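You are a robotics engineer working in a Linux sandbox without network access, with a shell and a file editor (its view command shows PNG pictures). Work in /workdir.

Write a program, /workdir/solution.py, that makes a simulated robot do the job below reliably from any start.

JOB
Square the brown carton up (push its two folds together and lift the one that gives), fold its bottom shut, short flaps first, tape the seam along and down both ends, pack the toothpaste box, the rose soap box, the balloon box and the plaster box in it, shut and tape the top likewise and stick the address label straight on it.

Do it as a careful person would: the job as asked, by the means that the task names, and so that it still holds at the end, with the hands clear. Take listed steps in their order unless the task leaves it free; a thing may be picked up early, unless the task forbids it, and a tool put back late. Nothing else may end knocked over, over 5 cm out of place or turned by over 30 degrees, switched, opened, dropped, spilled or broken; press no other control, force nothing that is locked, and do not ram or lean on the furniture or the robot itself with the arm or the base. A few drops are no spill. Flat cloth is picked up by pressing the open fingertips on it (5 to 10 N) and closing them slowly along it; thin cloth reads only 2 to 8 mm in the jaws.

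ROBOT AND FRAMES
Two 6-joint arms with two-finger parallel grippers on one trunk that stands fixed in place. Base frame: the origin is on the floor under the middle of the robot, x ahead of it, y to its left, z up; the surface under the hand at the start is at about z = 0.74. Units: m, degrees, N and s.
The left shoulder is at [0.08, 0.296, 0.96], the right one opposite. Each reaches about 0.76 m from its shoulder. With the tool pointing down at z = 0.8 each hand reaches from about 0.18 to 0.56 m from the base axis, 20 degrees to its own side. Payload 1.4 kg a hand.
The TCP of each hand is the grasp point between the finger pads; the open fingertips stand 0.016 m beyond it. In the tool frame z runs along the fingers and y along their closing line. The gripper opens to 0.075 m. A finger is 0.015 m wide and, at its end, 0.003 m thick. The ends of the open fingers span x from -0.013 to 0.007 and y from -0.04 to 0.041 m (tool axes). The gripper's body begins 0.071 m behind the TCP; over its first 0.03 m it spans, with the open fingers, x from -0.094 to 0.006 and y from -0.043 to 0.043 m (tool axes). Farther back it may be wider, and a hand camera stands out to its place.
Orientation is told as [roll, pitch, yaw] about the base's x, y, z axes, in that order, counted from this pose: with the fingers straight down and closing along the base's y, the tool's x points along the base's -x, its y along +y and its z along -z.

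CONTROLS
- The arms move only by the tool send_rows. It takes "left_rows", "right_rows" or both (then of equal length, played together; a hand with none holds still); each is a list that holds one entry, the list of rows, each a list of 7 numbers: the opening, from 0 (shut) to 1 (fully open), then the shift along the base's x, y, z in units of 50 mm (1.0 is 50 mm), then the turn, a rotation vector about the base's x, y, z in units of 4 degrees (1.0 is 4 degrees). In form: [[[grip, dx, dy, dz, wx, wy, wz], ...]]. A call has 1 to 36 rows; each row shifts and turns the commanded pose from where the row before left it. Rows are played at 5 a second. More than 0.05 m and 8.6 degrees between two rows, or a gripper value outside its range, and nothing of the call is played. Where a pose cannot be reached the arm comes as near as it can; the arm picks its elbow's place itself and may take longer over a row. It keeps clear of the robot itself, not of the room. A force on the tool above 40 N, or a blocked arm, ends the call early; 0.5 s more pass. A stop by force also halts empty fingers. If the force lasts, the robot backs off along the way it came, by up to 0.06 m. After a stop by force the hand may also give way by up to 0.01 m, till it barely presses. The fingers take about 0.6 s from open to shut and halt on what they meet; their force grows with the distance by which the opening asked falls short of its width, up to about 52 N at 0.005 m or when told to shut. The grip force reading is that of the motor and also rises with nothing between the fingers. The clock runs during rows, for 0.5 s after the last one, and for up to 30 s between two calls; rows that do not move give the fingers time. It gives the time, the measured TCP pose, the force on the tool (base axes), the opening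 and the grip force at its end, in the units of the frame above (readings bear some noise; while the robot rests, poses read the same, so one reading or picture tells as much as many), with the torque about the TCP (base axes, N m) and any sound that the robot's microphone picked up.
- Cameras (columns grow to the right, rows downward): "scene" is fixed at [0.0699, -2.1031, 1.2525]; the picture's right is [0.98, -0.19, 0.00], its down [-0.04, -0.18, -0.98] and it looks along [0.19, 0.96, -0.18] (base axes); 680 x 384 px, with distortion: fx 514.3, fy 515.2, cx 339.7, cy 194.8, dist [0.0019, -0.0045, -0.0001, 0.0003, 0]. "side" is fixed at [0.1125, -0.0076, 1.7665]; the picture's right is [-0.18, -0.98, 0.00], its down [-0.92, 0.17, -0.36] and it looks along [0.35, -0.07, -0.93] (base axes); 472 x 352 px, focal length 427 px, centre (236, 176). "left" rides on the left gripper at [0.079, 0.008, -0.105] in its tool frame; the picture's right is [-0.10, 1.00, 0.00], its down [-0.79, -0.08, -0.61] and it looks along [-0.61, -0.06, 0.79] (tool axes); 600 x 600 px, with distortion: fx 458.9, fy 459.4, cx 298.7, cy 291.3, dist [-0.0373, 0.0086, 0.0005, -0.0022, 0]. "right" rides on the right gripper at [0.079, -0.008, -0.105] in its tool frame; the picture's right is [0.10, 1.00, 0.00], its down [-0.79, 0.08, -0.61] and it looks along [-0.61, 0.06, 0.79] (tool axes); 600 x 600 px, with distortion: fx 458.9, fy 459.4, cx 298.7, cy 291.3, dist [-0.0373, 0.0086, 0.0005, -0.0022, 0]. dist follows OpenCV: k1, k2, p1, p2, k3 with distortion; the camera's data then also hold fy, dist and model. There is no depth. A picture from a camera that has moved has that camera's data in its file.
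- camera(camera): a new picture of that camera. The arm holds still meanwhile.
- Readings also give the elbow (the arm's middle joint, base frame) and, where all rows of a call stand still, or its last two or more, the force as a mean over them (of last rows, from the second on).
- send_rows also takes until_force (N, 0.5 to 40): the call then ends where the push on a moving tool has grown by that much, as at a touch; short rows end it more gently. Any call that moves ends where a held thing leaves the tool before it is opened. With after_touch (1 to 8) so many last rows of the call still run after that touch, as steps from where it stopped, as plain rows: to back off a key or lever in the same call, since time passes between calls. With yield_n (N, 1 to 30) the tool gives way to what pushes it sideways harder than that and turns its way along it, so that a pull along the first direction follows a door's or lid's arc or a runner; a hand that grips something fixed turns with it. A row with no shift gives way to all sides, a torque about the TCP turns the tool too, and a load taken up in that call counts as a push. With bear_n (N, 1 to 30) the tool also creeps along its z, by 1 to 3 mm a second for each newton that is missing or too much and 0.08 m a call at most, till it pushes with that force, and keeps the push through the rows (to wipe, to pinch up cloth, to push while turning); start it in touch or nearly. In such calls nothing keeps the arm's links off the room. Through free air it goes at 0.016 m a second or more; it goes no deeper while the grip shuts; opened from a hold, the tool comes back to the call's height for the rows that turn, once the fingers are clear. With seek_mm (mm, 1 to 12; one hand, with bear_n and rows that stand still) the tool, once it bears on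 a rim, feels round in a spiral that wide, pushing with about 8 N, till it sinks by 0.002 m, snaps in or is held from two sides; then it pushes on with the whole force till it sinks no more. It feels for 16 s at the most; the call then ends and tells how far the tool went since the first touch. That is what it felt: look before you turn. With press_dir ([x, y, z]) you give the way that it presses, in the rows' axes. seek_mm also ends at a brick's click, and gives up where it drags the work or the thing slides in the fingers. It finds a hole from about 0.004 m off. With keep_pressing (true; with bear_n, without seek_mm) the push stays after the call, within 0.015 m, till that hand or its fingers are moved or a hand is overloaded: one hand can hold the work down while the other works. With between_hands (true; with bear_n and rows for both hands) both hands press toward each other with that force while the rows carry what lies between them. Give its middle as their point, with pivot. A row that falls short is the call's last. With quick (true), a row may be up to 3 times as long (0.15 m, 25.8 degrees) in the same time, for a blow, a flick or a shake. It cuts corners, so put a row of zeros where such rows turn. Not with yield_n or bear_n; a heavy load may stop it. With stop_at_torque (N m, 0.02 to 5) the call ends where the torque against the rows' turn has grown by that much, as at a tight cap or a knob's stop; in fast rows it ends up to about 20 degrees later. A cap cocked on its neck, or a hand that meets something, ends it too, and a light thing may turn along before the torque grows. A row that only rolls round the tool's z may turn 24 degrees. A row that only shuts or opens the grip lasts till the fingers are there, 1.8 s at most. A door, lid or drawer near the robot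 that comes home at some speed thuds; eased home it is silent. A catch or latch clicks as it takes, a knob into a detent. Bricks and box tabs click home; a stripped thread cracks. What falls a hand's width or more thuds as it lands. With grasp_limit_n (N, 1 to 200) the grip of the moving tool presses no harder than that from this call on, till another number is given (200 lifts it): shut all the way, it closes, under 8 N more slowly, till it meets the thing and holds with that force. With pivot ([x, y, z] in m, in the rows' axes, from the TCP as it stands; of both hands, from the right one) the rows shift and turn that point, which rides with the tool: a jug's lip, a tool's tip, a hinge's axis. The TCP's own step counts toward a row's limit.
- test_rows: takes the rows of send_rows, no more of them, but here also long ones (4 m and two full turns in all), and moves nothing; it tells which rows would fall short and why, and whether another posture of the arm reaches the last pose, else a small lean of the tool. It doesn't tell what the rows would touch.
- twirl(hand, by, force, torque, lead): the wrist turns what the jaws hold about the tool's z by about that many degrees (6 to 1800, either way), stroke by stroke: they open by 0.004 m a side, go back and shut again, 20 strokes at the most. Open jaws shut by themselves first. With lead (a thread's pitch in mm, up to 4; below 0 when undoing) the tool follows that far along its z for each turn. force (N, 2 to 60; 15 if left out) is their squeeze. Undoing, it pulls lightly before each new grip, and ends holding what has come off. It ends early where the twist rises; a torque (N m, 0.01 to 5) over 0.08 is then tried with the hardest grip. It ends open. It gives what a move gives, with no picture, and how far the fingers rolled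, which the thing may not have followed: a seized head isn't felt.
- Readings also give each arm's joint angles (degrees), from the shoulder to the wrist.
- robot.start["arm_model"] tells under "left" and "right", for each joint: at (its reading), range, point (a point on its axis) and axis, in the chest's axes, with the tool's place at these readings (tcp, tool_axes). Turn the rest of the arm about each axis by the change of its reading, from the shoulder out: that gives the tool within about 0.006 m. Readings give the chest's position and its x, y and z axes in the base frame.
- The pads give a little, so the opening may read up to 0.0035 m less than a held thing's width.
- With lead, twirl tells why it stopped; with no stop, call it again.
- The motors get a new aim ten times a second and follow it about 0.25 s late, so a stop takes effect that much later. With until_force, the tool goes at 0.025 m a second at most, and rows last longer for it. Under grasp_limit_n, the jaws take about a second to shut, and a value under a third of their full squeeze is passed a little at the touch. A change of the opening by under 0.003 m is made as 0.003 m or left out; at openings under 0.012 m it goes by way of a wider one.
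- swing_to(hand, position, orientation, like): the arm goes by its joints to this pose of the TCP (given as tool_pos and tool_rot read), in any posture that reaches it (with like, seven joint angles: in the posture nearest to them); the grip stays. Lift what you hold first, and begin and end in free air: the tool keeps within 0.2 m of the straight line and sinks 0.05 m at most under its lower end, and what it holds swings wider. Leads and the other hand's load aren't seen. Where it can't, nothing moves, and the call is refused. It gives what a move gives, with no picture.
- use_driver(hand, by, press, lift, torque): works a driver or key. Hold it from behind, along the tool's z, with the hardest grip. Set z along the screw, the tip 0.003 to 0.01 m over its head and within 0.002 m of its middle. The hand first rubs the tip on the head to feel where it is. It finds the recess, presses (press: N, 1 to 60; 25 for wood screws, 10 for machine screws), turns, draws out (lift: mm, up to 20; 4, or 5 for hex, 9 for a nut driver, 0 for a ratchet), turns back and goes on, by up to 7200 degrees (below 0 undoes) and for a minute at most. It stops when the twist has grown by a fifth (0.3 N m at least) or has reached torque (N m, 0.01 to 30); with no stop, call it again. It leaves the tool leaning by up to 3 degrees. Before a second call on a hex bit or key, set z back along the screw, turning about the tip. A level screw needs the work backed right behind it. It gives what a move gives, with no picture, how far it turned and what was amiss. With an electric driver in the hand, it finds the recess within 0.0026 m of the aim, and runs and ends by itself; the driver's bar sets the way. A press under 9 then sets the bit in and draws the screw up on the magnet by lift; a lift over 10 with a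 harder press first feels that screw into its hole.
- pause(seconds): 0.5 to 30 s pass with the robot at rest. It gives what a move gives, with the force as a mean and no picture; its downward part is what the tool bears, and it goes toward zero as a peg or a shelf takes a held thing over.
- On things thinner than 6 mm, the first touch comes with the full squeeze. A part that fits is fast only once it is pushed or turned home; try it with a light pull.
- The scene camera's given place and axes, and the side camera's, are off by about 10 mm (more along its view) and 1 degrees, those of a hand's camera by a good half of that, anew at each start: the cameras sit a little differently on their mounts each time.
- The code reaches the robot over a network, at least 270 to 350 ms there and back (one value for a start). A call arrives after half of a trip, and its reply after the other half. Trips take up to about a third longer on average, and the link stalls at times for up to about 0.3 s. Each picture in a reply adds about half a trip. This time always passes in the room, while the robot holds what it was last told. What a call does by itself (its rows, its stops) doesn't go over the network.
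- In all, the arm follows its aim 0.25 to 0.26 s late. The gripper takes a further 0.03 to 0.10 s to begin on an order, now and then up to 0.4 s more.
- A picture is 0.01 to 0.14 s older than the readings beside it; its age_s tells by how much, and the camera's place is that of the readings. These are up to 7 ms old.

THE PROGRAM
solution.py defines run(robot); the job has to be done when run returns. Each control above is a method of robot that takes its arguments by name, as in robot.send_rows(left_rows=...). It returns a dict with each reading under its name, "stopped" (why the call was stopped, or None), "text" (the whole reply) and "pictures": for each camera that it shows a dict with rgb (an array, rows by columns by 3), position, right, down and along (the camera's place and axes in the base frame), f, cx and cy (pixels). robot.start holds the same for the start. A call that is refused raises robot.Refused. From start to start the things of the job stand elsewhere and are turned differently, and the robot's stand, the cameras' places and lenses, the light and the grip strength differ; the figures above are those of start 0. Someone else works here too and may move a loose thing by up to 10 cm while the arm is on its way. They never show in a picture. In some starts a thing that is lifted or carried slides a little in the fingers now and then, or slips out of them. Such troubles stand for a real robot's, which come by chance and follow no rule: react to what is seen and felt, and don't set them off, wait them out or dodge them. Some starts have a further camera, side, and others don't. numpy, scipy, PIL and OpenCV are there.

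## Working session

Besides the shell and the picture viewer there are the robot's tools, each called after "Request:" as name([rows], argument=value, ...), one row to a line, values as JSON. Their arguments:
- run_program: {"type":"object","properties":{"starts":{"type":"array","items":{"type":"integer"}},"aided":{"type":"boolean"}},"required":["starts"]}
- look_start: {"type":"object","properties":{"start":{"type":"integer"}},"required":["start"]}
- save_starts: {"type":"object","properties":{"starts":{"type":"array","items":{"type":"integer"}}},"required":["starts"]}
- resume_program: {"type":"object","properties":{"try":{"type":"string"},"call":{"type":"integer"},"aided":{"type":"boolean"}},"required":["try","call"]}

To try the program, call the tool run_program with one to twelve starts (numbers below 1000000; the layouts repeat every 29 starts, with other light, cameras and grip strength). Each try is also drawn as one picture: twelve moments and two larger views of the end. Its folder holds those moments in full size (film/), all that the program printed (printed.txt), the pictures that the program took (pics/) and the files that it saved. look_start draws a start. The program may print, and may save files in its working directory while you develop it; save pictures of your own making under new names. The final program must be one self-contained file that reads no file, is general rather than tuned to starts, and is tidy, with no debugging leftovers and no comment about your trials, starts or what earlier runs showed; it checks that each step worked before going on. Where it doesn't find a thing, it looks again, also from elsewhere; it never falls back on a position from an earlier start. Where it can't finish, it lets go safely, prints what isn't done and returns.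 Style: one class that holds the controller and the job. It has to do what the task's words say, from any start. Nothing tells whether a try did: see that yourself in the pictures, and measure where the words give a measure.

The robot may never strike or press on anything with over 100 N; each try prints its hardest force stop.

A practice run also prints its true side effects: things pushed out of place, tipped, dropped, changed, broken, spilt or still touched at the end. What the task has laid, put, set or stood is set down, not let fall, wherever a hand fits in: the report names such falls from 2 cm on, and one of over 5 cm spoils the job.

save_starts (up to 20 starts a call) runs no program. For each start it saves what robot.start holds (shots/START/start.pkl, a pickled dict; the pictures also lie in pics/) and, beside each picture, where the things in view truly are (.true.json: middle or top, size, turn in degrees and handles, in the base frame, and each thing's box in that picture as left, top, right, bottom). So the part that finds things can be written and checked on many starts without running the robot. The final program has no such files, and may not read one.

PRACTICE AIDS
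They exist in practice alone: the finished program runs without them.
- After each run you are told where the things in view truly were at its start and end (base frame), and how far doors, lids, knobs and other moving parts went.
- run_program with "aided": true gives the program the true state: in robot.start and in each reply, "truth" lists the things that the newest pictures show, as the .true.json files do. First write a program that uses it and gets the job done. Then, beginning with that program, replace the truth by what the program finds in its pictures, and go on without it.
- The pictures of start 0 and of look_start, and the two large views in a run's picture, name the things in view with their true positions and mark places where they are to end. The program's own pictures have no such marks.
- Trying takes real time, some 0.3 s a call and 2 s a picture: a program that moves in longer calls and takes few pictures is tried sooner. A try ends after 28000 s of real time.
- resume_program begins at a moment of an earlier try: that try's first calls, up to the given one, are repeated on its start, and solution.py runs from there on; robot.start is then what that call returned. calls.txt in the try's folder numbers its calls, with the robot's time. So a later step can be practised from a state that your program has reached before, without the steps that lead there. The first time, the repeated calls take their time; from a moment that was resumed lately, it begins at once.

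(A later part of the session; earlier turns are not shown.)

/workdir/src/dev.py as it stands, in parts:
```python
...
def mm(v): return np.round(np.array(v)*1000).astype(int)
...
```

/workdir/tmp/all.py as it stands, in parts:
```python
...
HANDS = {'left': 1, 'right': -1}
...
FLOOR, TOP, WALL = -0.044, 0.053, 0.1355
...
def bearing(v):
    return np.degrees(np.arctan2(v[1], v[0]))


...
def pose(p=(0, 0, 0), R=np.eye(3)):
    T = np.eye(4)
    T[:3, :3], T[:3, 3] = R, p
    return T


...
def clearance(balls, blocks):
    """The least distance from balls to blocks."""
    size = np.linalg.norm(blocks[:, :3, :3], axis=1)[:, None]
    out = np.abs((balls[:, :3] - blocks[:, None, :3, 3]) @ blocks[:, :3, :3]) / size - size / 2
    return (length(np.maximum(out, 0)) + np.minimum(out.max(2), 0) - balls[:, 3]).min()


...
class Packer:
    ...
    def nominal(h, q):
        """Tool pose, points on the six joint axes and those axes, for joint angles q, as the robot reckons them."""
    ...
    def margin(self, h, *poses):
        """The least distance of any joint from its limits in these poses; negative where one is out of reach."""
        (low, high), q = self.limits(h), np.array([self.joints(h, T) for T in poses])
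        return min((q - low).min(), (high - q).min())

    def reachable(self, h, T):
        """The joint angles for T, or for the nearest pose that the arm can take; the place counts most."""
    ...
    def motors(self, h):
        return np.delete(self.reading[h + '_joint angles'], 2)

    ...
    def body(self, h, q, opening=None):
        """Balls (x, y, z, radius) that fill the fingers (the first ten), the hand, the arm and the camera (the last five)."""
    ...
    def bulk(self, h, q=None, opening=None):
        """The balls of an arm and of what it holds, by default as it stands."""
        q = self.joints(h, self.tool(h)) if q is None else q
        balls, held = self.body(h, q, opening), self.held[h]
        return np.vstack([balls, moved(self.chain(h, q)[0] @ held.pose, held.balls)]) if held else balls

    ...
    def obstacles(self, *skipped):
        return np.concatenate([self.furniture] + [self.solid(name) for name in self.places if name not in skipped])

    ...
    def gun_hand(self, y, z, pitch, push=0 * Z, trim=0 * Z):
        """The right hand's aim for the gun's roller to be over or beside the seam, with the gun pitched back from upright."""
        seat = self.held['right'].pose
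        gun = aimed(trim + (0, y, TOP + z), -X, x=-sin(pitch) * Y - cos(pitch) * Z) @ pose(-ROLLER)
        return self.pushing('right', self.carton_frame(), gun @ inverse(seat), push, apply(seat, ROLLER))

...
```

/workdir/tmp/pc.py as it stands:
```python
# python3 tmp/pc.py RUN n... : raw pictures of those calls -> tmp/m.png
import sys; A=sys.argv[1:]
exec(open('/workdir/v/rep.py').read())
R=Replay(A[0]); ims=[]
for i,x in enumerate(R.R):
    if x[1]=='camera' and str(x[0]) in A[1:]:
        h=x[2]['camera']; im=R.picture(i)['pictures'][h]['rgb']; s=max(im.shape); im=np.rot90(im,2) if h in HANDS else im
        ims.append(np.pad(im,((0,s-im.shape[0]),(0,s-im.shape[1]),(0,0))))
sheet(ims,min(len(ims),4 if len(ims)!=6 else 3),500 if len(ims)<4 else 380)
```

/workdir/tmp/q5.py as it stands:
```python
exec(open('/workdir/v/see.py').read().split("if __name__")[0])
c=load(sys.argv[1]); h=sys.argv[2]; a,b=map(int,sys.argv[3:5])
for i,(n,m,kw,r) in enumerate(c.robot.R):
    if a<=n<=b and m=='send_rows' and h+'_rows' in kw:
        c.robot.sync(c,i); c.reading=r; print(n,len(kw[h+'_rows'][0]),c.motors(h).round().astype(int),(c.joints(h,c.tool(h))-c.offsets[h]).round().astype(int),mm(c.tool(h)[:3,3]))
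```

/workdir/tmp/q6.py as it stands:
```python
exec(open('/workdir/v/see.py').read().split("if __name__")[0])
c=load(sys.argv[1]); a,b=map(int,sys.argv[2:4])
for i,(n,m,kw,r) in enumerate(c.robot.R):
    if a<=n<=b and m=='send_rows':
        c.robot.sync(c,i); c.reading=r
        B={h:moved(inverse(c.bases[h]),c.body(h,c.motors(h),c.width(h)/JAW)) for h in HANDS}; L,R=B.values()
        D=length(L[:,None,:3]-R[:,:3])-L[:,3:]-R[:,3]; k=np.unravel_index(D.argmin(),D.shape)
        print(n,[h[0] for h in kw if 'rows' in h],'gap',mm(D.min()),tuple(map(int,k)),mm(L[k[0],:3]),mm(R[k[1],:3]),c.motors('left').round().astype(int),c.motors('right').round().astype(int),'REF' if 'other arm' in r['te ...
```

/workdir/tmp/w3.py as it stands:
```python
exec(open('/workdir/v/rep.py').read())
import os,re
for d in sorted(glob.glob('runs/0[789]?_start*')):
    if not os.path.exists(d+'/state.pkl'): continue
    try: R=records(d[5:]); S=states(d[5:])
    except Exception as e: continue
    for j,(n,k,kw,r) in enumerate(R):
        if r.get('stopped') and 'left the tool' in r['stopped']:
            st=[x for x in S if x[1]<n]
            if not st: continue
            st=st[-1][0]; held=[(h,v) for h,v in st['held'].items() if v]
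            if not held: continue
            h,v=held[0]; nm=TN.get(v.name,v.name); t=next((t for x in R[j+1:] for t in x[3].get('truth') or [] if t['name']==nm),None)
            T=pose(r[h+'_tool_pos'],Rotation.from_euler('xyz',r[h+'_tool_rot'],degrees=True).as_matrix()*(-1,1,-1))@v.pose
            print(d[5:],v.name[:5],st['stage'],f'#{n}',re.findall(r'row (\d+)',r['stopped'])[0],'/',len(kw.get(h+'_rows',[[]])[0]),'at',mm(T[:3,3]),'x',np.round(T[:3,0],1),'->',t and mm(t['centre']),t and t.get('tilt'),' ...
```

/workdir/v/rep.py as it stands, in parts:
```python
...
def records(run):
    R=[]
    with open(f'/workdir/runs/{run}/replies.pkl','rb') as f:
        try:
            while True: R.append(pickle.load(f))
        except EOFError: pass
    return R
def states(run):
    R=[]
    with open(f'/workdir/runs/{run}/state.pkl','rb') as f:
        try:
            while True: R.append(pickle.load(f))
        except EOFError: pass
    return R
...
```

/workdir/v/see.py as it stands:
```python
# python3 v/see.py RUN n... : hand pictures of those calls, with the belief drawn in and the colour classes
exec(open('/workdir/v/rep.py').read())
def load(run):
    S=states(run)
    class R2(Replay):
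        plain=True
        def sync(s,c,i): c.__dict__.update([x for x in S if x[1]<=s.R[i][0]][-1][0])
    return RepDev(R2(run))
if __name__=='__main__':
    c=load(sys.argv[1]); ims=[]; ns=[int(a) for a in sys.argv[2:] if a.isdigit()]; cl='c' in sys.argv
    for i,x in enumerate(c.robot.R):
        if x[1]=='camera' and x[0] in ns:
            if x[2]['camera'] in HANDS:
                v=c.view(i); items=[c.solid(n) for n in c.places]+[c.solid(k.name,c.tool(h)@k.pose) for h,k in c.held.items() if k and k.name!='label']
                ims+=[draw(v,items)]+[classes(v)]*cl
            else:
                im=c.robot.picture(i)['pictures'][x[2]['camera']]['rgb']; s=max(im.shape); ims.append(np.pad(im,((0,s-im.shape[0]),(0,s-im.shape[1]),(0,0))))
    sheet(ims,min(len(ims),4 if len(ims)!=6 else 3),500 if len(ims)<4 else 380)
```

```bash
cd /workdir && python3 tmp/pc.py 096_start77 511 523 525 527; python3 tmp/w3.py | cut -c1-150
```

```text
073_start3 tape  5 #201 8 / 8 at [ 538 -253 1073] x [-0.1  0.1 -1. ] -> None None table [ 270 -700] t483
080_start26 tape  5 #190 1 / 0 at [ 566 -321 1039] x [ 0.1  0.  -1. ] -> [ 485 -589  767] 175 table [ 300 -690] t463
080_start6 plast 1 #201 10 / 10 at [ 551 -402  799] x [ 0.5  0.9 -0. ] -> [ 565 -434  753] 0 table [ 260 -540] t500
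081_start1 tape  5 #227 25 / 36 at [ 659  -82 1175] x [-0.  -0.4 -0.9] -> [ 679 -250  769] 0 table [ 310 -550] t556
082_start1 plast 1 #36 9 / 24 at [ 364 -283  799] x [-0.6 -0.8  0. ] -> [ 374 -270  753] 0 table [ 310 -540] t108
087_start1 tape  12 #427 15 / 33 at [ 533 -442  838] x [ 0.1  0.9 -0.4] -> [ 564 -466  769] 0 table [ 310 -540] t1025
089_start15 rose  8 #344 17 / 27 at [465  17 989] x [-0.  -1.   0.1] -> [504 208 767] 90 table [ 290 -590] t810
089_start15 rose  8 #419 14 / 26 at [541  74 998] x [ 0.2 -0.9  0.3] -> [593 159 767] 90 table [ 290 -590] t947
089_start15 ballo 9 #488 7 / 33 at [426 153 926] x [ 1.  -0.1  0.2] -> [373 189 758] 0 table [ 290 -590] t1124
089_start20 tape  12 #499 25 / 36 at [ 683 -202 1185] x [ 0.1 -0.1 -1. ] -> [ 623 -340  769] 0 table [ 250 -600] t1233
090_start11 tape  5 #188 31 / 31 at [ 498 -347 1162] x [ 0.2  0.  -1. ] -> None None table [ 340 -550] t487
090_start16 tape  5 #266 9 / 20 at [ 511 -552  884] x [ 0.2  0.9 -0.4] -> [ 622 -592  769] 0 table [ 200 -740] t639
092_start23 tape  16 #571 5 / 12 at [ 474 -420  804] x [ 0.8  0.6 -0. ] -> [ 438 -467  769] 0 table [ 300 -550] t1376
096_start72 tape  16 #596 12 / 18 at [ 441 -402  838] x [ 1.  -0.2  0. ] -> [ 398 -429  769] 0 table [ 260 -550] t1333
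096_start77 tape  1 #62 5 / 11 at [ 541 -540  807] x [0.8 0.5 0. ] -> [ 592 -499  769] 0 table [ 350 -700] t168
096_start77 tape  1 #83 6 / 9 at [ 477 -593  811] x [0.8 0.6 0. ] -> [ 509 -570  769] 0 table [ 350 -700] t208
096_start77 tape  12 #509 30 / 31 at [ 516 -359 1057] x [ 0.1  0.1 -1. ] -> [ 490 -530  789] 90 table [ 350 -700] t1212
```

View /workdir/tmp/m.png

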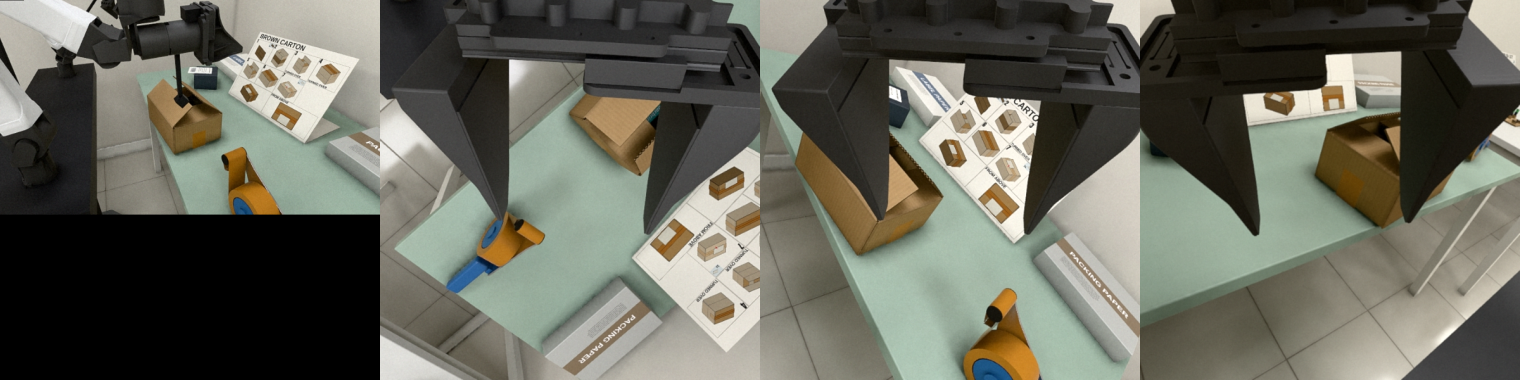

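```bash
cd /workdir && sed -n '/^def without/,/^def /p' src/p1.py; grep -n "forms\[name\]\|forms\['tape gun'\]\|'tape gun', [a-z0-9.()]*, 0)" src/p*.py | cut -c1-140 | grep -v "^src/p7"; grep -n -B6 "STOP #520" runs/096_start78/log.txt | cut -c1-170; python3 tmp/q5.py 096_start78 right 515 530 | cut -c1-170
```

```text
def without(view, blocks):
    """A view in which these blocks count as dark, so that their colours are not taken for another thing's."""
    cover = covered(view, blocks)
    masks = {name: mask | cover if name == 'dark' else mask & ~cover for name, mask in view.masks.items()}
    return changed(view, masks=masks)


def hidden(rays, blocks, reach=np.inf):
src/p3.py:16:        T, form = self.places[name] if T is None else T, self.forms[name] if form is None else form
src/p3.py:184:        for form in (self.forms[name], *other_forms):
src/p3.py:198:        T, self.forms[name] = best
src/p3.py:204:        form = self.forms[name]
src/p3.py:216:        share, expected, form = self.likeness(views, name), self.places[name], self.forms[name]
src/p4.py:6:        form = self.forms[name]
src/p4.py:26:        width, force, weight = (self.forms[name][1], 9, 0.5) if name in BOXES else (0.022, 200, 4.7)
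src/p4.py:72:        top = apply(self.places[name], self.forms[name][2] * Z if name in BOXES else ROLL + 0.026 * Z)
src/p4.py:126:            if self.forms[name]:
src/p4.py:172:        self.places[name], self.forms[name], self.held[h] = place, 0, None
src/p4.py:245:        reserved = np.vstack([self.reserved(), *hands, balls_at(spots(self.solid('tape gun', self.parking, 0), 0.03), 0.005)])
216-   #509 carton [ 453 -103] 2 err [-6 -3]-1.3 sd 0.8 0.3 n 143 ev 1.00
217-   #509 gauge [ 7  2 -6] [0.2 2.9 0.4] sd [0.7 2.2 0.9] [1.4 0.6 1. ] 48
218-   #512 roll [148 -17] miss [ 2 -1  3] [-1 -5 -2] true [  9 146 -15] C[-6 -3]-1.3
219-   #514 roll [142 -17] miss [-3  0  0] [ 1  4 -5] true [  3 140 -21] C[-6 -3]-1.3
220-   #516 roll [136 -17] miss [-6 -2  0] [ 0  6 -3] rip true [ -1 136 -18] C[-6 -3]-1.3
221-   #518 roll [136 -36] miss [-3 -3  6] [-3  6 -3] rip true [  1 137 -32] C[-6 -3]-1.3
222:   STOP #520 stopped in row 2 (right hand): the arm was blocked (forearm on the robot's body); the commanded pose is now the measured
516 4 [ 71  98  27 -45 155 -98] [ 71  99  28 -44 155 -97] [434 227 838]
518 2 [ 71  98  27 -45 155 -95] [ 71  99  28 -44 155 -95] [436 226 833]
520 2 [ 71 103  13 -37 157 -88] [ 71 104  14 -37 157 -88] [438 230 851]
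526 5 [ 71 104  12 -34 157 -85] [ 71 104  14 -34 157 -85] [437 227 835]
528 36 [ 71 103  13 -35 158 -82] [ 71 104  14 -35 158 -82] [437 227 840]
```

```bash
cd /workdir && python3 tmp/pc.py 096_start78 517 521 522; sed -n '/cross 7[0-9]\|cross [89]/p' runs/096_start78/log.txt; sed -n '222,275p' runs/096_start78/log.txt | grep -v " carton \[\|^Trying" | cut -c1-175; python3 tmp/q6.py 096_start78 511 521 | cut -c1-200
```

```text
   #215 cross 82 [ 0. 40. 60. 15.] 25
   #480 cross 96 [ 0. 33. 30.  0.] 19
   STOP #520 stopped in row 2 (right hand): the arm was blocked (forearm on the robot's body); the commanded pose is now the measured
   >> #520 the right forearm leant on something, up to 150 N
   >> #520 hardest press of base, trunk or arm so far: 148 N
     play:540<play:1943<move:560<roll:1572<lay_strip:1620 #520
   >> #524 hardest press of base, trunk or arm so far: 148 N
   >> #525 hardest press of base, trunk or arm so far: 148 N
   !! #525 reach right -11 [438 230 852] [ 70 103  15 -34 155 -91]
   STOP #526 stopped in row 2 (right hand): the arm was blocked (arm near the robot's body); the commanded pose is now the measured o
   >> #526 hardest press of base, trunk or arm so far: 148 N
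   >> #527 hardest press of base, trunk or arm so far: 148 N
   STOP #528 stopped in row 2 (right hand): the arm was blocked (arm near the robot's body); the commanded pose is now the measured o
   >> #528 hardest press of base, trunk or arm so far: 148 N
     play:540<play:1943<move:560<roll:1572<lay_strip:1620 #528
   >> #532 hardest press of base, trunk or arm so far: 148 N
   >> #533 hardest press of base, trunk or arm so far: 148 N
   !! #533 reach right -12 [437 228 842] [ 70 104  14 -33 156 -85]
   STOP #534 stopped in row 2 (right hand): the arm was blocked (arm near the robot's body); the commanded pose is now the measured o
   >> #534 hardest press of base, trunk or arm so far: 148 N
   >> #535 hardest press of base, trunk or arm so far: 148 N
   STOP #536 stopped in row 1 (right hand): the arm was blocked (arm near the robot's body); the commanded pose is now the measured o
   >> #536 hardest press of base, trunk or arm so far: 148 N
     play:540<play:1943<move:560<roll:1572<lay_strip:1620 #536
   >> #540 hardest press of base, trunk or arm so far: 148 N
   >> #541 hardest press of base, trunk or arm so far: 148 N
   !! #541 reach right -12 [437 225 828] [ 70 105  14 -31 157 -80]
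   STOP #542 stopped in row 2 (right hand): the arm was blocked (arm near the robot's body); the commanded pose is now the measured o
   >> #542 hardest press of base, trunk or arm so far: 148 N
   >> #543 hardest press of base, trunk or arm so far: 148 N
   >> #544 hardest press of base, trunk or arm so far: 148 N
   STOP #545 stopped in row 30 (right hand): the arm was blocked; the commanded pose is now the measured one
   >> #545 hardest press of base, trunk or arm so far: 148 N
   >> #546 right hand out of reach, approached as far as the arm can: row 1 (row 1: joint 3, 4 at its end (1 is at the shoulder); short by 0.032 m and 5.0 degrees)
   >> #546 hardest press of base, trunk or arm so far: 148 N
     play:540<play:1943<travel:645<look:830<find:845 #546
   >> #550 hardest press of base, trunk or arm so far: 148 N
   >> #551 hardest press of base, trunk or arm so far: 148 N
   !! #551 reach right -16 [ 384 -694  826] [-57  79  10  91  88  67]
   >> #552 right hand out of reach, approached as far as the arm can: row 1 (row 1: joint 3, 4 at its end (1 is at the shoulder); short by 0.008 m and 2.0 degrees)
   >> #552 hardest press of base, trunk or arm so far: 148 N
   >> #553 hardest press of base, trunk or arm so far: 148 N
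   >> #554 right hand out of reach, approached as far as the arm can: row 1 (row 1: joint 3, 4 at its end (1 is at the shoulder); short by 0.038 m and 6.0 degrees)
   >> #554 hardest press of base, trunk or arm so far: 148 N
     play:540<play:1943<travel:645<look:830<find:845 #554
   >> #558 hardest press of base, trunk or arm so far: 148 N
511 ['l'] gap 83 (34, 22) [ 132  231 1029] [244 255 916] [ 44  49  66  36  83 -12] [ 72  96  27 -41 154 -94] 
512 ['r'] gap 85 (33, 22) [103 259 995] [242 254 910] [ 44  49  66  36  83 -12] [ 72  97  28 -42 153 -95] 
514 ['r'] gap 87 (33, 22) [103 259 995] [241 252 904] [ 44  49  66  36  83 -12] [ 72  98  27 -44 154 -96] 
516 ['r'] gap 92 (33, 22) [103 259 995] [246 248 901] [ 44  49  66  36  83 -12] [ 71  98  27 -45 155 -98] 
518 ['r'] gap 96 (33, 22) [103 259 995] [247 248 899] [ 44  49  66  36  83 -12] [ 71  98  27 -45 155 -95] 
520 ['r'] gap 84 (34, 22) [ 131  231 1030] [248 254 921] [ 44  49  65  34  83 -11] [ 71 103  13 -37 157 -88] 
```

View /workdir/tmp/m.png

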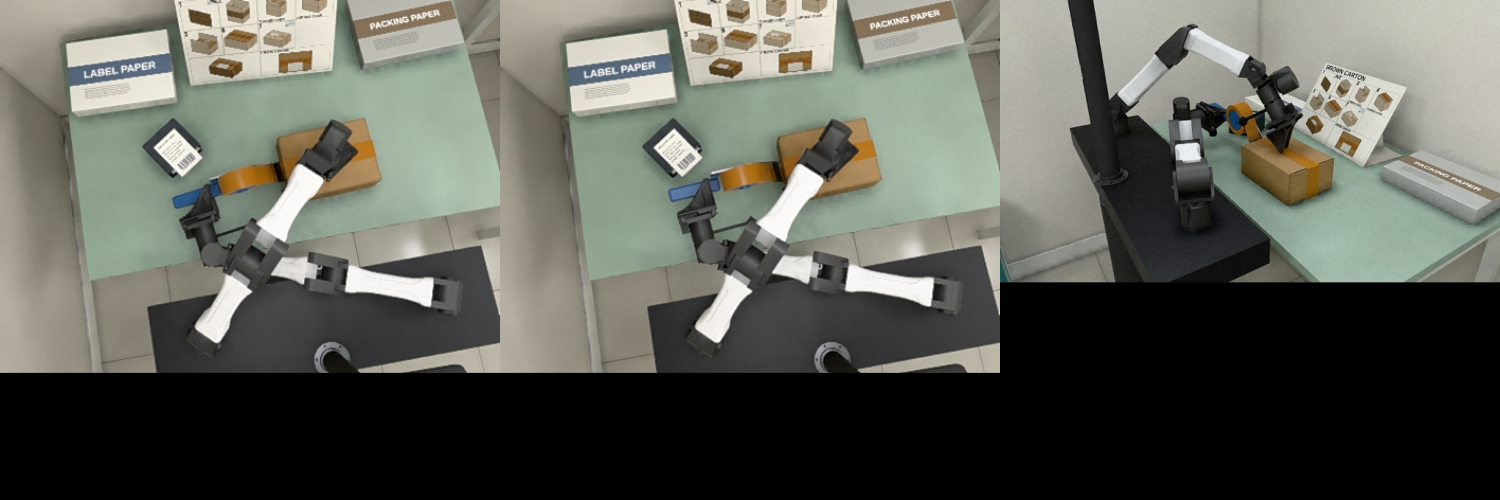

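```bash
cd /workdir; grep -H "leant" runs/0[89]*_start*/log.txt | cut -c6-110 | head -30; grep -l "leant\|hardest press" runs/095*/*.txt; cat > tmp/x3.py <<'EOF'
exec(open('/workdir/v/rep.py').read())
import sys
for run in sys.argv[1:]:
    R=records(run); S=states(run); c=Packer.__new__(Packer); c.__dict__.update(S[-1][0]); c.held={h:None for h in HANDS}
    stage={}; 
    for st,n,_ in S: stage.setdefault(n,st['stage'])
    best={}
    for n,m,kw,r in R:
        if m=='send_rows' and n in stage:
            c.reading=r
            for h in HANDS:
                q=c.motors(h); T,P,A=c.nominal(h,q); B=c.body(h,q+c.offsets[h])
                d=np.array([clearance(b[None],c.furniture[0][None]) for b in B[22:37]])
                k=(stage[n],h)
                if d.min()<0.02 and d.min()<best.get(k,(9,))[0]: best[k]=(d.min(),n,22+d.argmin(),np.round(q[:3]).astype(int))
    print(run[:3],run[9:],*[f"{s}{h[0]}:{v[0]*1000:.0f}@#{v[1]}b{v[2]}{v[3]}" for (s,h),v in sorted(best.items())], 'C',mm(c.taping[0,3]))
EOF
python3 tmp/x3.py $(ls runs | grep "^09[026]_")
```

```text
096_start77/log.txt:   >> #561 the left forearm leant on something, up to 20 N
096_start77/log.txt:   >> #563 the left forearm leant on something, up to 20 N
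096_start77/log.txt:   >> #565 the left forearm leant on something, up to 18 N
096_start78/log.txt:   >> #520 the right forearm leant on something, up to 150 N
090 11 C 460
090 15 C 460
090 16 C 460
090 17 12r:8@#570b36[70 95 28] C 460
090 18 12r:16@#558b36[72 94 24] C 460
090 36 C 460
090 39 C 460
090 9 C 460
092 21 C 460
092 22 C 460
092 23 C 460
092 24 C 460
092 25 C 460
092 27 C 460
092 28 C 460
092 40 C 460
096 62 C 460
096 63 C 460
096 64 C 460
096 66 C 460
096 70 C 460
096 71 C 460
096 72 C 460
096 77 C 460
096 78 12r:-31@#541b24[ 71 104  13] C 460
096 84 C 460
```

```bash
cd /workdir && cat > tmp/x4.py <<'EOF'
exec(open('/workdir/v/rep.py').read())
import sys,re
for run in sys.argv[1:]:
    R=records(run); S=states(run)
    for n,pitch in re.findall(r'#(\d+) cross (\d+)',open(f'runs/{run}/log.txt').read())[-1:]:
        st=[x for x in S if x[1]<=int(n)][-1][0]; c=Packer.__new__(Packer); c.__dict__.update(st); P=c.places['carton']; out=[]
        for dy in (0,-0.025):
            c.places['carton']=pose(dy*Y)@P; o=[]
            for p in (70,78,86,96):
                aims=[c.gun_hand(0.15,-0.012,p),c.gun_hand(WALL,-0.017,p,-7*Y),c.gun_hand(WALL,-0.06,p-10,-7*Y),c.gun_hand(.16,-0.05,p-10)]
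                Q=[c.reachable('right',T) for T in aims]
                o.append('%d/%d/%d'%(c.margin('right',*aims),min(clearance(c.body('right',q),c.furniture[0][None]) for q in Q)*1000,min(clearance(c.bulk('right',q)[10:],c.obstacles('carton')[2:]) for q in Q)*1000))
            out.append(' '.join(o))
        print(run[9:],pitch,mm(P[:2,3]),'%.0f'%bearing(P[:,0]),' | '.join(out))
EOF
python3 tmp/x4.py $(ls runs | grep "^09[06]_")
```

```text
15 78 [ 457 -106] 2 18/39/124 9/30/93 1/20/63 1/-1/43 | 19/45/128 18/38/97 18/31/69 3/6/49
16 78 [ 449 -106] 3 11/43/94 1/35/94 1/32/94 1/25/67 | 14/51/116 14/45/113 14/39/99 6/30/67
17 86 [ 456 -104] 4 11/34/86 1/19/71 1/2/46 1/-14/20 | 12/41/104 12/34/77 11/22/49 1/-15/19
18 91 [ 452 -105] 4 12/42/175 1/33/152 1/22/136 1/6/130 | 13/49/182 13/42/158 11/33/140 1/6/130
36 78 [ 453 -105] 3 15/43/86 13/34/55 1/22/26 1/1/0 | 16/48/94 15/42/63 14/35/36 7/16/2
39 78 [ 455 -104] 3 16/43/183 3/33/159 1/24/142 1/2/137 | 17/49/192 16/39/168 16/32/151 1/4/142
9 86 [ 455 -109] 4 19/46/128 19/39/110 12/31/93 1/4/83 | 20/51/138 20/45/113 19/38/94 18/30/82
62 82 [ 461 -118] 2 20/43/85 18/36/57 5/27/34 1/6/0 | 21/49/94 20/43/65 20/36/42 13/24/1
63 78 [ 450 -109] 3 15/40/145 5/28/112 1/10/84 1/-12/65 | 16/46/160 16/39/125 16/31/93 1/-13/69
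64 78 [ 452 -100] 3 14/38/135 4/29/101 1/21/70 1/0/43 | 15/45/147 15/38/114 14/31/79 1/4/50
66 78 [ 451 -102] 3 18/40/156 7/31/149 1/21/137 1/0/130 | 19/46/169 18/39/156 18/32/140 1/4/131
70 78 [ 450 -107] 3 15/43/124 8/35/103 1/24/82 1/1/71 | 16/50/135 16/43/107 15/36/83 1/6/69
71 78 [ 451 -106] 2 14/41/94 5/32/85 1/23/75 1/2/65 | 14/48/102 14/41/93 13/34/86 1/6/76
72 86 [ 449 -103] 2 14/38/137 1/29/107 1/19/69 1/2/36 | 15/46/150 14/38/118 11/30/82 1/3/51
77 82 [ 463 -101] 4 17/49/189 8/42/164 1/35/137 1/31/100 | 18/56/199 17/50/169 17/45/139 15/38/100
78 96 [ 450 -102] 3 11/32/109 1/19/85 1/4/53 1/-12/29 | 12/39/123 12/32/89 8/16/57 1/-13/31
84 82 [ 448 -101] 2 15/40/92 1/29/82 1/19/70 1/1/59 | 16/46/107 15/39/96 15/32/82 1/2/68
```

```bash
cd /workdir && ls src && wc -l src/*.py && cat src/p0.py
```

```text
dev.py
p0.py
p1.py
p2.py
p3.py
p4.py
p5.py
p6.py
p7.py
p8.py
run.py
   114 src/dev.py
   212 src/p0.py
   153 src/p1.py
   310 src/p2.py
   287 src/p3.py
   249 src/p4.py
   186 src/p5.py
   258 src/p6.py
   117 src/p7.py
   133 src/p8.py
     4 src/run.py
  2023 total
"""Erects, packs, tapes and labels a carton with two arms.

Poses are 4 x 4 matrices in the base frame; lengths are in metres and angles in degrees. Things are modelled as sets of
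blocks, which serve both to find them in the hands' pictures and to keep the arms clear of them.
"""
import itertools
from types import SimpleNamespace

import cv2
import numpy as np
from scipy.optimize import least_squares
from scipy.spatial.transform import Rotation

X, Y, Z = np.eye(3)
TABLE = 0.74

HANDS = {'left': 1, 'right': -1}
SHOULDERS = {h: np.array([0.06, 0.3 * side, 0.96]) for h, side in HANDS.items()}
DOWN = np.diag([-1.0, 1, -1, 1])
TIP = 0.016
JAW = 0.075
JOINT_RANGE = np.array([[-148, 173], [-88, 118], [2, 175], [-88, 88], [2, 178], [-118, 118]], float)
MOTOR_STIFFNESS = np.array([300, 400, 400, 14, 12, 11.0])
LINK_SAG = np.array([0.05, 0.05, 0.13, 0.4, 0.4, 0.4])
# What is to be expected of an arm's errors: six joint offsets, shift and turn of its camera, shift and tilt of its mount.
ARM_ERRORS = [0.6, 0.6, 0.6, 2.5, 2.5, 2.5, 0.004, 0.004, 0.009, 0.45, 0.45, 0.45, 0.006, 0.003, 0.003, 0.3, 0.6]
FINGER_BALLS = np.array([[0, 0.002, 0.011, 0.005], [-0.008, 0.004, -0.006, 0.011], [-0.02, 0.009, -0.029, 0.019],
                         [-0.055, 0.012, -0.048, 0.017], [-0.08, 0.012, -0.058, 0.014]])
PALM_BALLS = np.array([[x, y, -0.074, 0.019] for x in (-0.077, -0.044, -0.011) for y in (-0.03, 0, 0.03)]
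                      + [[-0.044, 0, z, 0.034] for z in (-0.11, -0.145, -0.18)])
CAMERA_BALLS = np.array([[x, 0, -0.125, 0.012] for x in (0.005, 0.022, 0.039, 0.056)] + [[0.087, 0, -0.118, 0.022]])
FOREARM_BALLS = np.array([[0, y, 0.004, 0.04] for y in (-0.034, 0.034)] + [[0.053, y, 0.054, 0.042] for y in (-0.025, 0.025)]
                         + [*np.linspace((0.096, 0, 0.032, 0.029), (0.215, 0, 0.009, 0.044), 5), (0.242, 0, 0, 0.048)])
NOWHERE = np.zeros((1, 4))
# Joint angles from which either hand overlooks its half of the table, varied enough to reveal the arm's errors.
SURVEY = [[20, 0, 140, -25, 60, -95], [45, -5, 140, 20, 130, -75], [40, -10, 105, 65, 80, 10], [15, 50, 50, 65, 45, -45],
          [30, 30, 80, 75, 135, -100], [-30, 0, 120, 75, 55, -70], [-30, 0, 120, 45, 55, 65]]
REST = np.array([-25, -25, 115, 45, 90, 0.0])

# Colour and size of each box, in the order of packing.
BOXES = {'toothpaste box': ('teal', (0.135, 0.038, 0.032)), 'rose soap box': ('pink', (0.082, 0.054, 0.03)),
         'balloon box': ('yellow', (0.072, 0.048, 0.036)), 'plaster box': ('blue', (0.078, 0.05, 0.026))}
# Where each box goes, from the middle of the carton's floor; the third one lies on the first two.
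SEATS = dict(zip(BOXES, ((0.034, -0.005), (-0.024, -0.044), (0, -0.036), (-0.024, 0.054))))
SPARE_SEATS = [(0.032, -0.036), (-0.024, -0.044), (0, 0.04), (0.032, 0.036)]
# From the middle of the carton's walls to its floor, to its shut top, and to the gun's roller on a short wall.
FLOOR, TOP, WALL = -0.044, 0.053, 0.1355
# How the upper flaps (far, left, near, right) may stand, from open to taped down.
FOLDS = [(0, 0, 0, 0), (0, 70, 0, 70), (25, 70, 0, 70), (25, 87, 53, 87), (53, 87, 53, 87), (90, 90, 90, 90)]
LABEL = (0.114, 0.076, 0.0004)
FEEDER_TOP = 0.075
HANDLE, ROLL, ROLLER = np.array([[-0.0876, -0.018, 0.029], [0.037, 0.0093, 0.029], [0.1415, -0.0505, 0.029]])

# Hue, its spread, and the least and greatest strength of each colour, in logarithmic chroma.
COLOURS = {'teal': (185, 19, 0.35, 9), 'pink': (18, 32, 0.2, 9), 'yellow': (-81, 11, 0.45, 9), 'blue': (139, 27, 0.3, 9),
           'brown': (-57, 17, 0.24, 1.5), 'orange': (-70, 16, 0.7, 9), 'green': (214, 40, 0.06, 0.33),
           'white': (0, 180, 0, 0.075)}


# -------------------------------------------------------------------- geometry

def cos(a):
    return np.cos(np.radians(a))


def sin(a):
    return np.sin(np.radians(a))


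def length(v):
    return np.linalg.norm(v, axis=-1)


def unit(v):
    return np.asarray(v, float) / np.linalg.norm(v)


def cross(a, b):
    return a[..., [1, 2, 0]] * b[..., [2, 0, 1]] - a[..., [2, 0, 1]] * b[..., [1, 2, 0]]


def level(a):
    """The level unit vector with bearing a."""
    return np.array([cos(a), sin(a), 0.0])


def bearing(v):
    return np.degrees(np.arctan2(v[1], v[0]))


def wrap(a, period=360):
    return (a + period / 2) % period - period / 2


def pose(p=(0, 0, 0), R=np.eye(3)):
    T = np.eye(4)
    T[:3, :3], T[:3, 3] = R, p
    return T


def spun(vector):
    return cv2.Rodrigues(np.radians(vector))[0]


def turn(axis, a, about=(0, 0, 0)):
    """The rotation by a about an axis through a point."""
    R = spun(unit(axis) * a)
    return pose(about - R @ np.asarray(about, float), R)


def on_table(x, y, yaw):
    return pose((x, y, TABLE)) @ turn(Z, yaw)


def raised(T, height):
    return pose(height * Z) @ T


def aimed(p, z, x=None, y=None):
    """The pose at p with this z axis and its x or y axis as near as may be to the one given."""
    z = unit(z)
    x = unit(cross(y, z) if x is None else x - z * (x @ z))
    return pose(p, np.column_stack([x, cross(z, x), z]))


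def tip_at(p, z, x=None, y=None):
    """The tool pose with the fingertips at p."""
    return aimed(p, z, x, y) @ pose(-TIP * Z)


def apply(T, points):
    return np.asarray(points, float) @ T[:3, :3].T + T[:3, 3]


def step(A, B):
    """Shift and rotation vector that lead from pose A to pose B."""
    return B[:3, 3] - A[:3, 3], Rotation.from_matrix(B[:3, :3] @ A[:3, :3].T).as_rotvec(degrees=True)


def close_to(A, B, distance, angle):
    shift, spin = step(A, B)
    return length(shift) < distance and length(spin) < angle


def blend(A, B, k):
    shift, spin = step(A, B)
    return pose(A[:3, 3] + k * shift, spun(k * spin) @ A[:3, :3])


inverse = np.linalg.inv


def changed(record, **fields):
    return SimpleNamespace(**{**vars(record), **fields})


def block(T, size, at=(0, 0, 0)):
    """A cuboid, as the map from the unit cube."""
    return T @ pose(at, np.diag(size))


def disc(T, radius, height, at):
    return [block(T @ pose(at) @ turn(Z, a), (1.954 * radius, 0.523 * radius, height)) for a in range(0, 180, 30)]


def swollen(blocks, by):
    scale = 1 + 2 * by / np.linalg.norm(blocks[:, :3, :3], axis=1)
    return blocks * np.column_stack([scale, np.ones(len(blocks))])[:, None]


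def spots(blocks, pitch, fill=1.0):
    """Points that fill the blocks, or that share of them, about `pitch` apart."""
    rows = lambda size: np.linspace(-fill / 2, fill / 2, int(size / pitch) + 2) if size > 0.006 else [0]
    return np.vstack([apply(B, grid(*map(rows, length(B[:3, :3].T)))) for B in blocks])


def grid(*axes):
    return np.array(list(itertools.product(*axes)))


def balls_at(points, radius):
    return np.column_stack([points, np.broadcast_to(radius, len(points))])


def moved(T, balls):
    return balls_at(apply(T, balls[:, :3]), balls[:, 3])


def gap(balls, others):
    """The least distance between two sets of balls."""
    return (length(balls[:, None, :3] - others[:, :3]) - balls[:, 3:] - others[:, 3]).min()


def clearance(balls, blocks):
    """The least distance from balls to blocks."""
    size = np.linalg.norm(blocks[:, :3, :3], axis=1)[:, None]
    out = np.abs((balls[:, :3] - blocks[:, None, :3, 3]) @ blocks[:, :3, :3]) / size - size / 2
    return (length(np.maximum(out, 0)) + np.minimum(out.max(2), 0) - balls[:, 3]).min()


def carton_blocks(K, shear, upper, lower):
    """The carton's panels: z along the tube, y along its long walls, and flaps in the order far, left, near, right."""
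    across, blocks = 0.085 * level(-shear), []
    for k, (middle, facing) in enumerate(((across, 0), (0.12 * Y, 90 - shear), (-across, 180), (-0.12 * Y, 270 - shear))):
        wall, (width, height) = K @ pose(middle) @ turn(Z, facing) @ pose(0.00175 * X), ((0.24, 0.101), (0.17, 0.094))[k % 2]
        blocks.append(block(wall, (0.0035, width, height)))
        for end, angles in ((0, upper), (180, lower)):
            hinge = wall @ turn(X, end) @ pose(height / 2 * Z) @ turn(Y, -angles[k])
            blocks.append(block(hinge, (0.0035, width - 0.006, 0.0855), 0.04275 * Z))
    return np.array(blocks)
```

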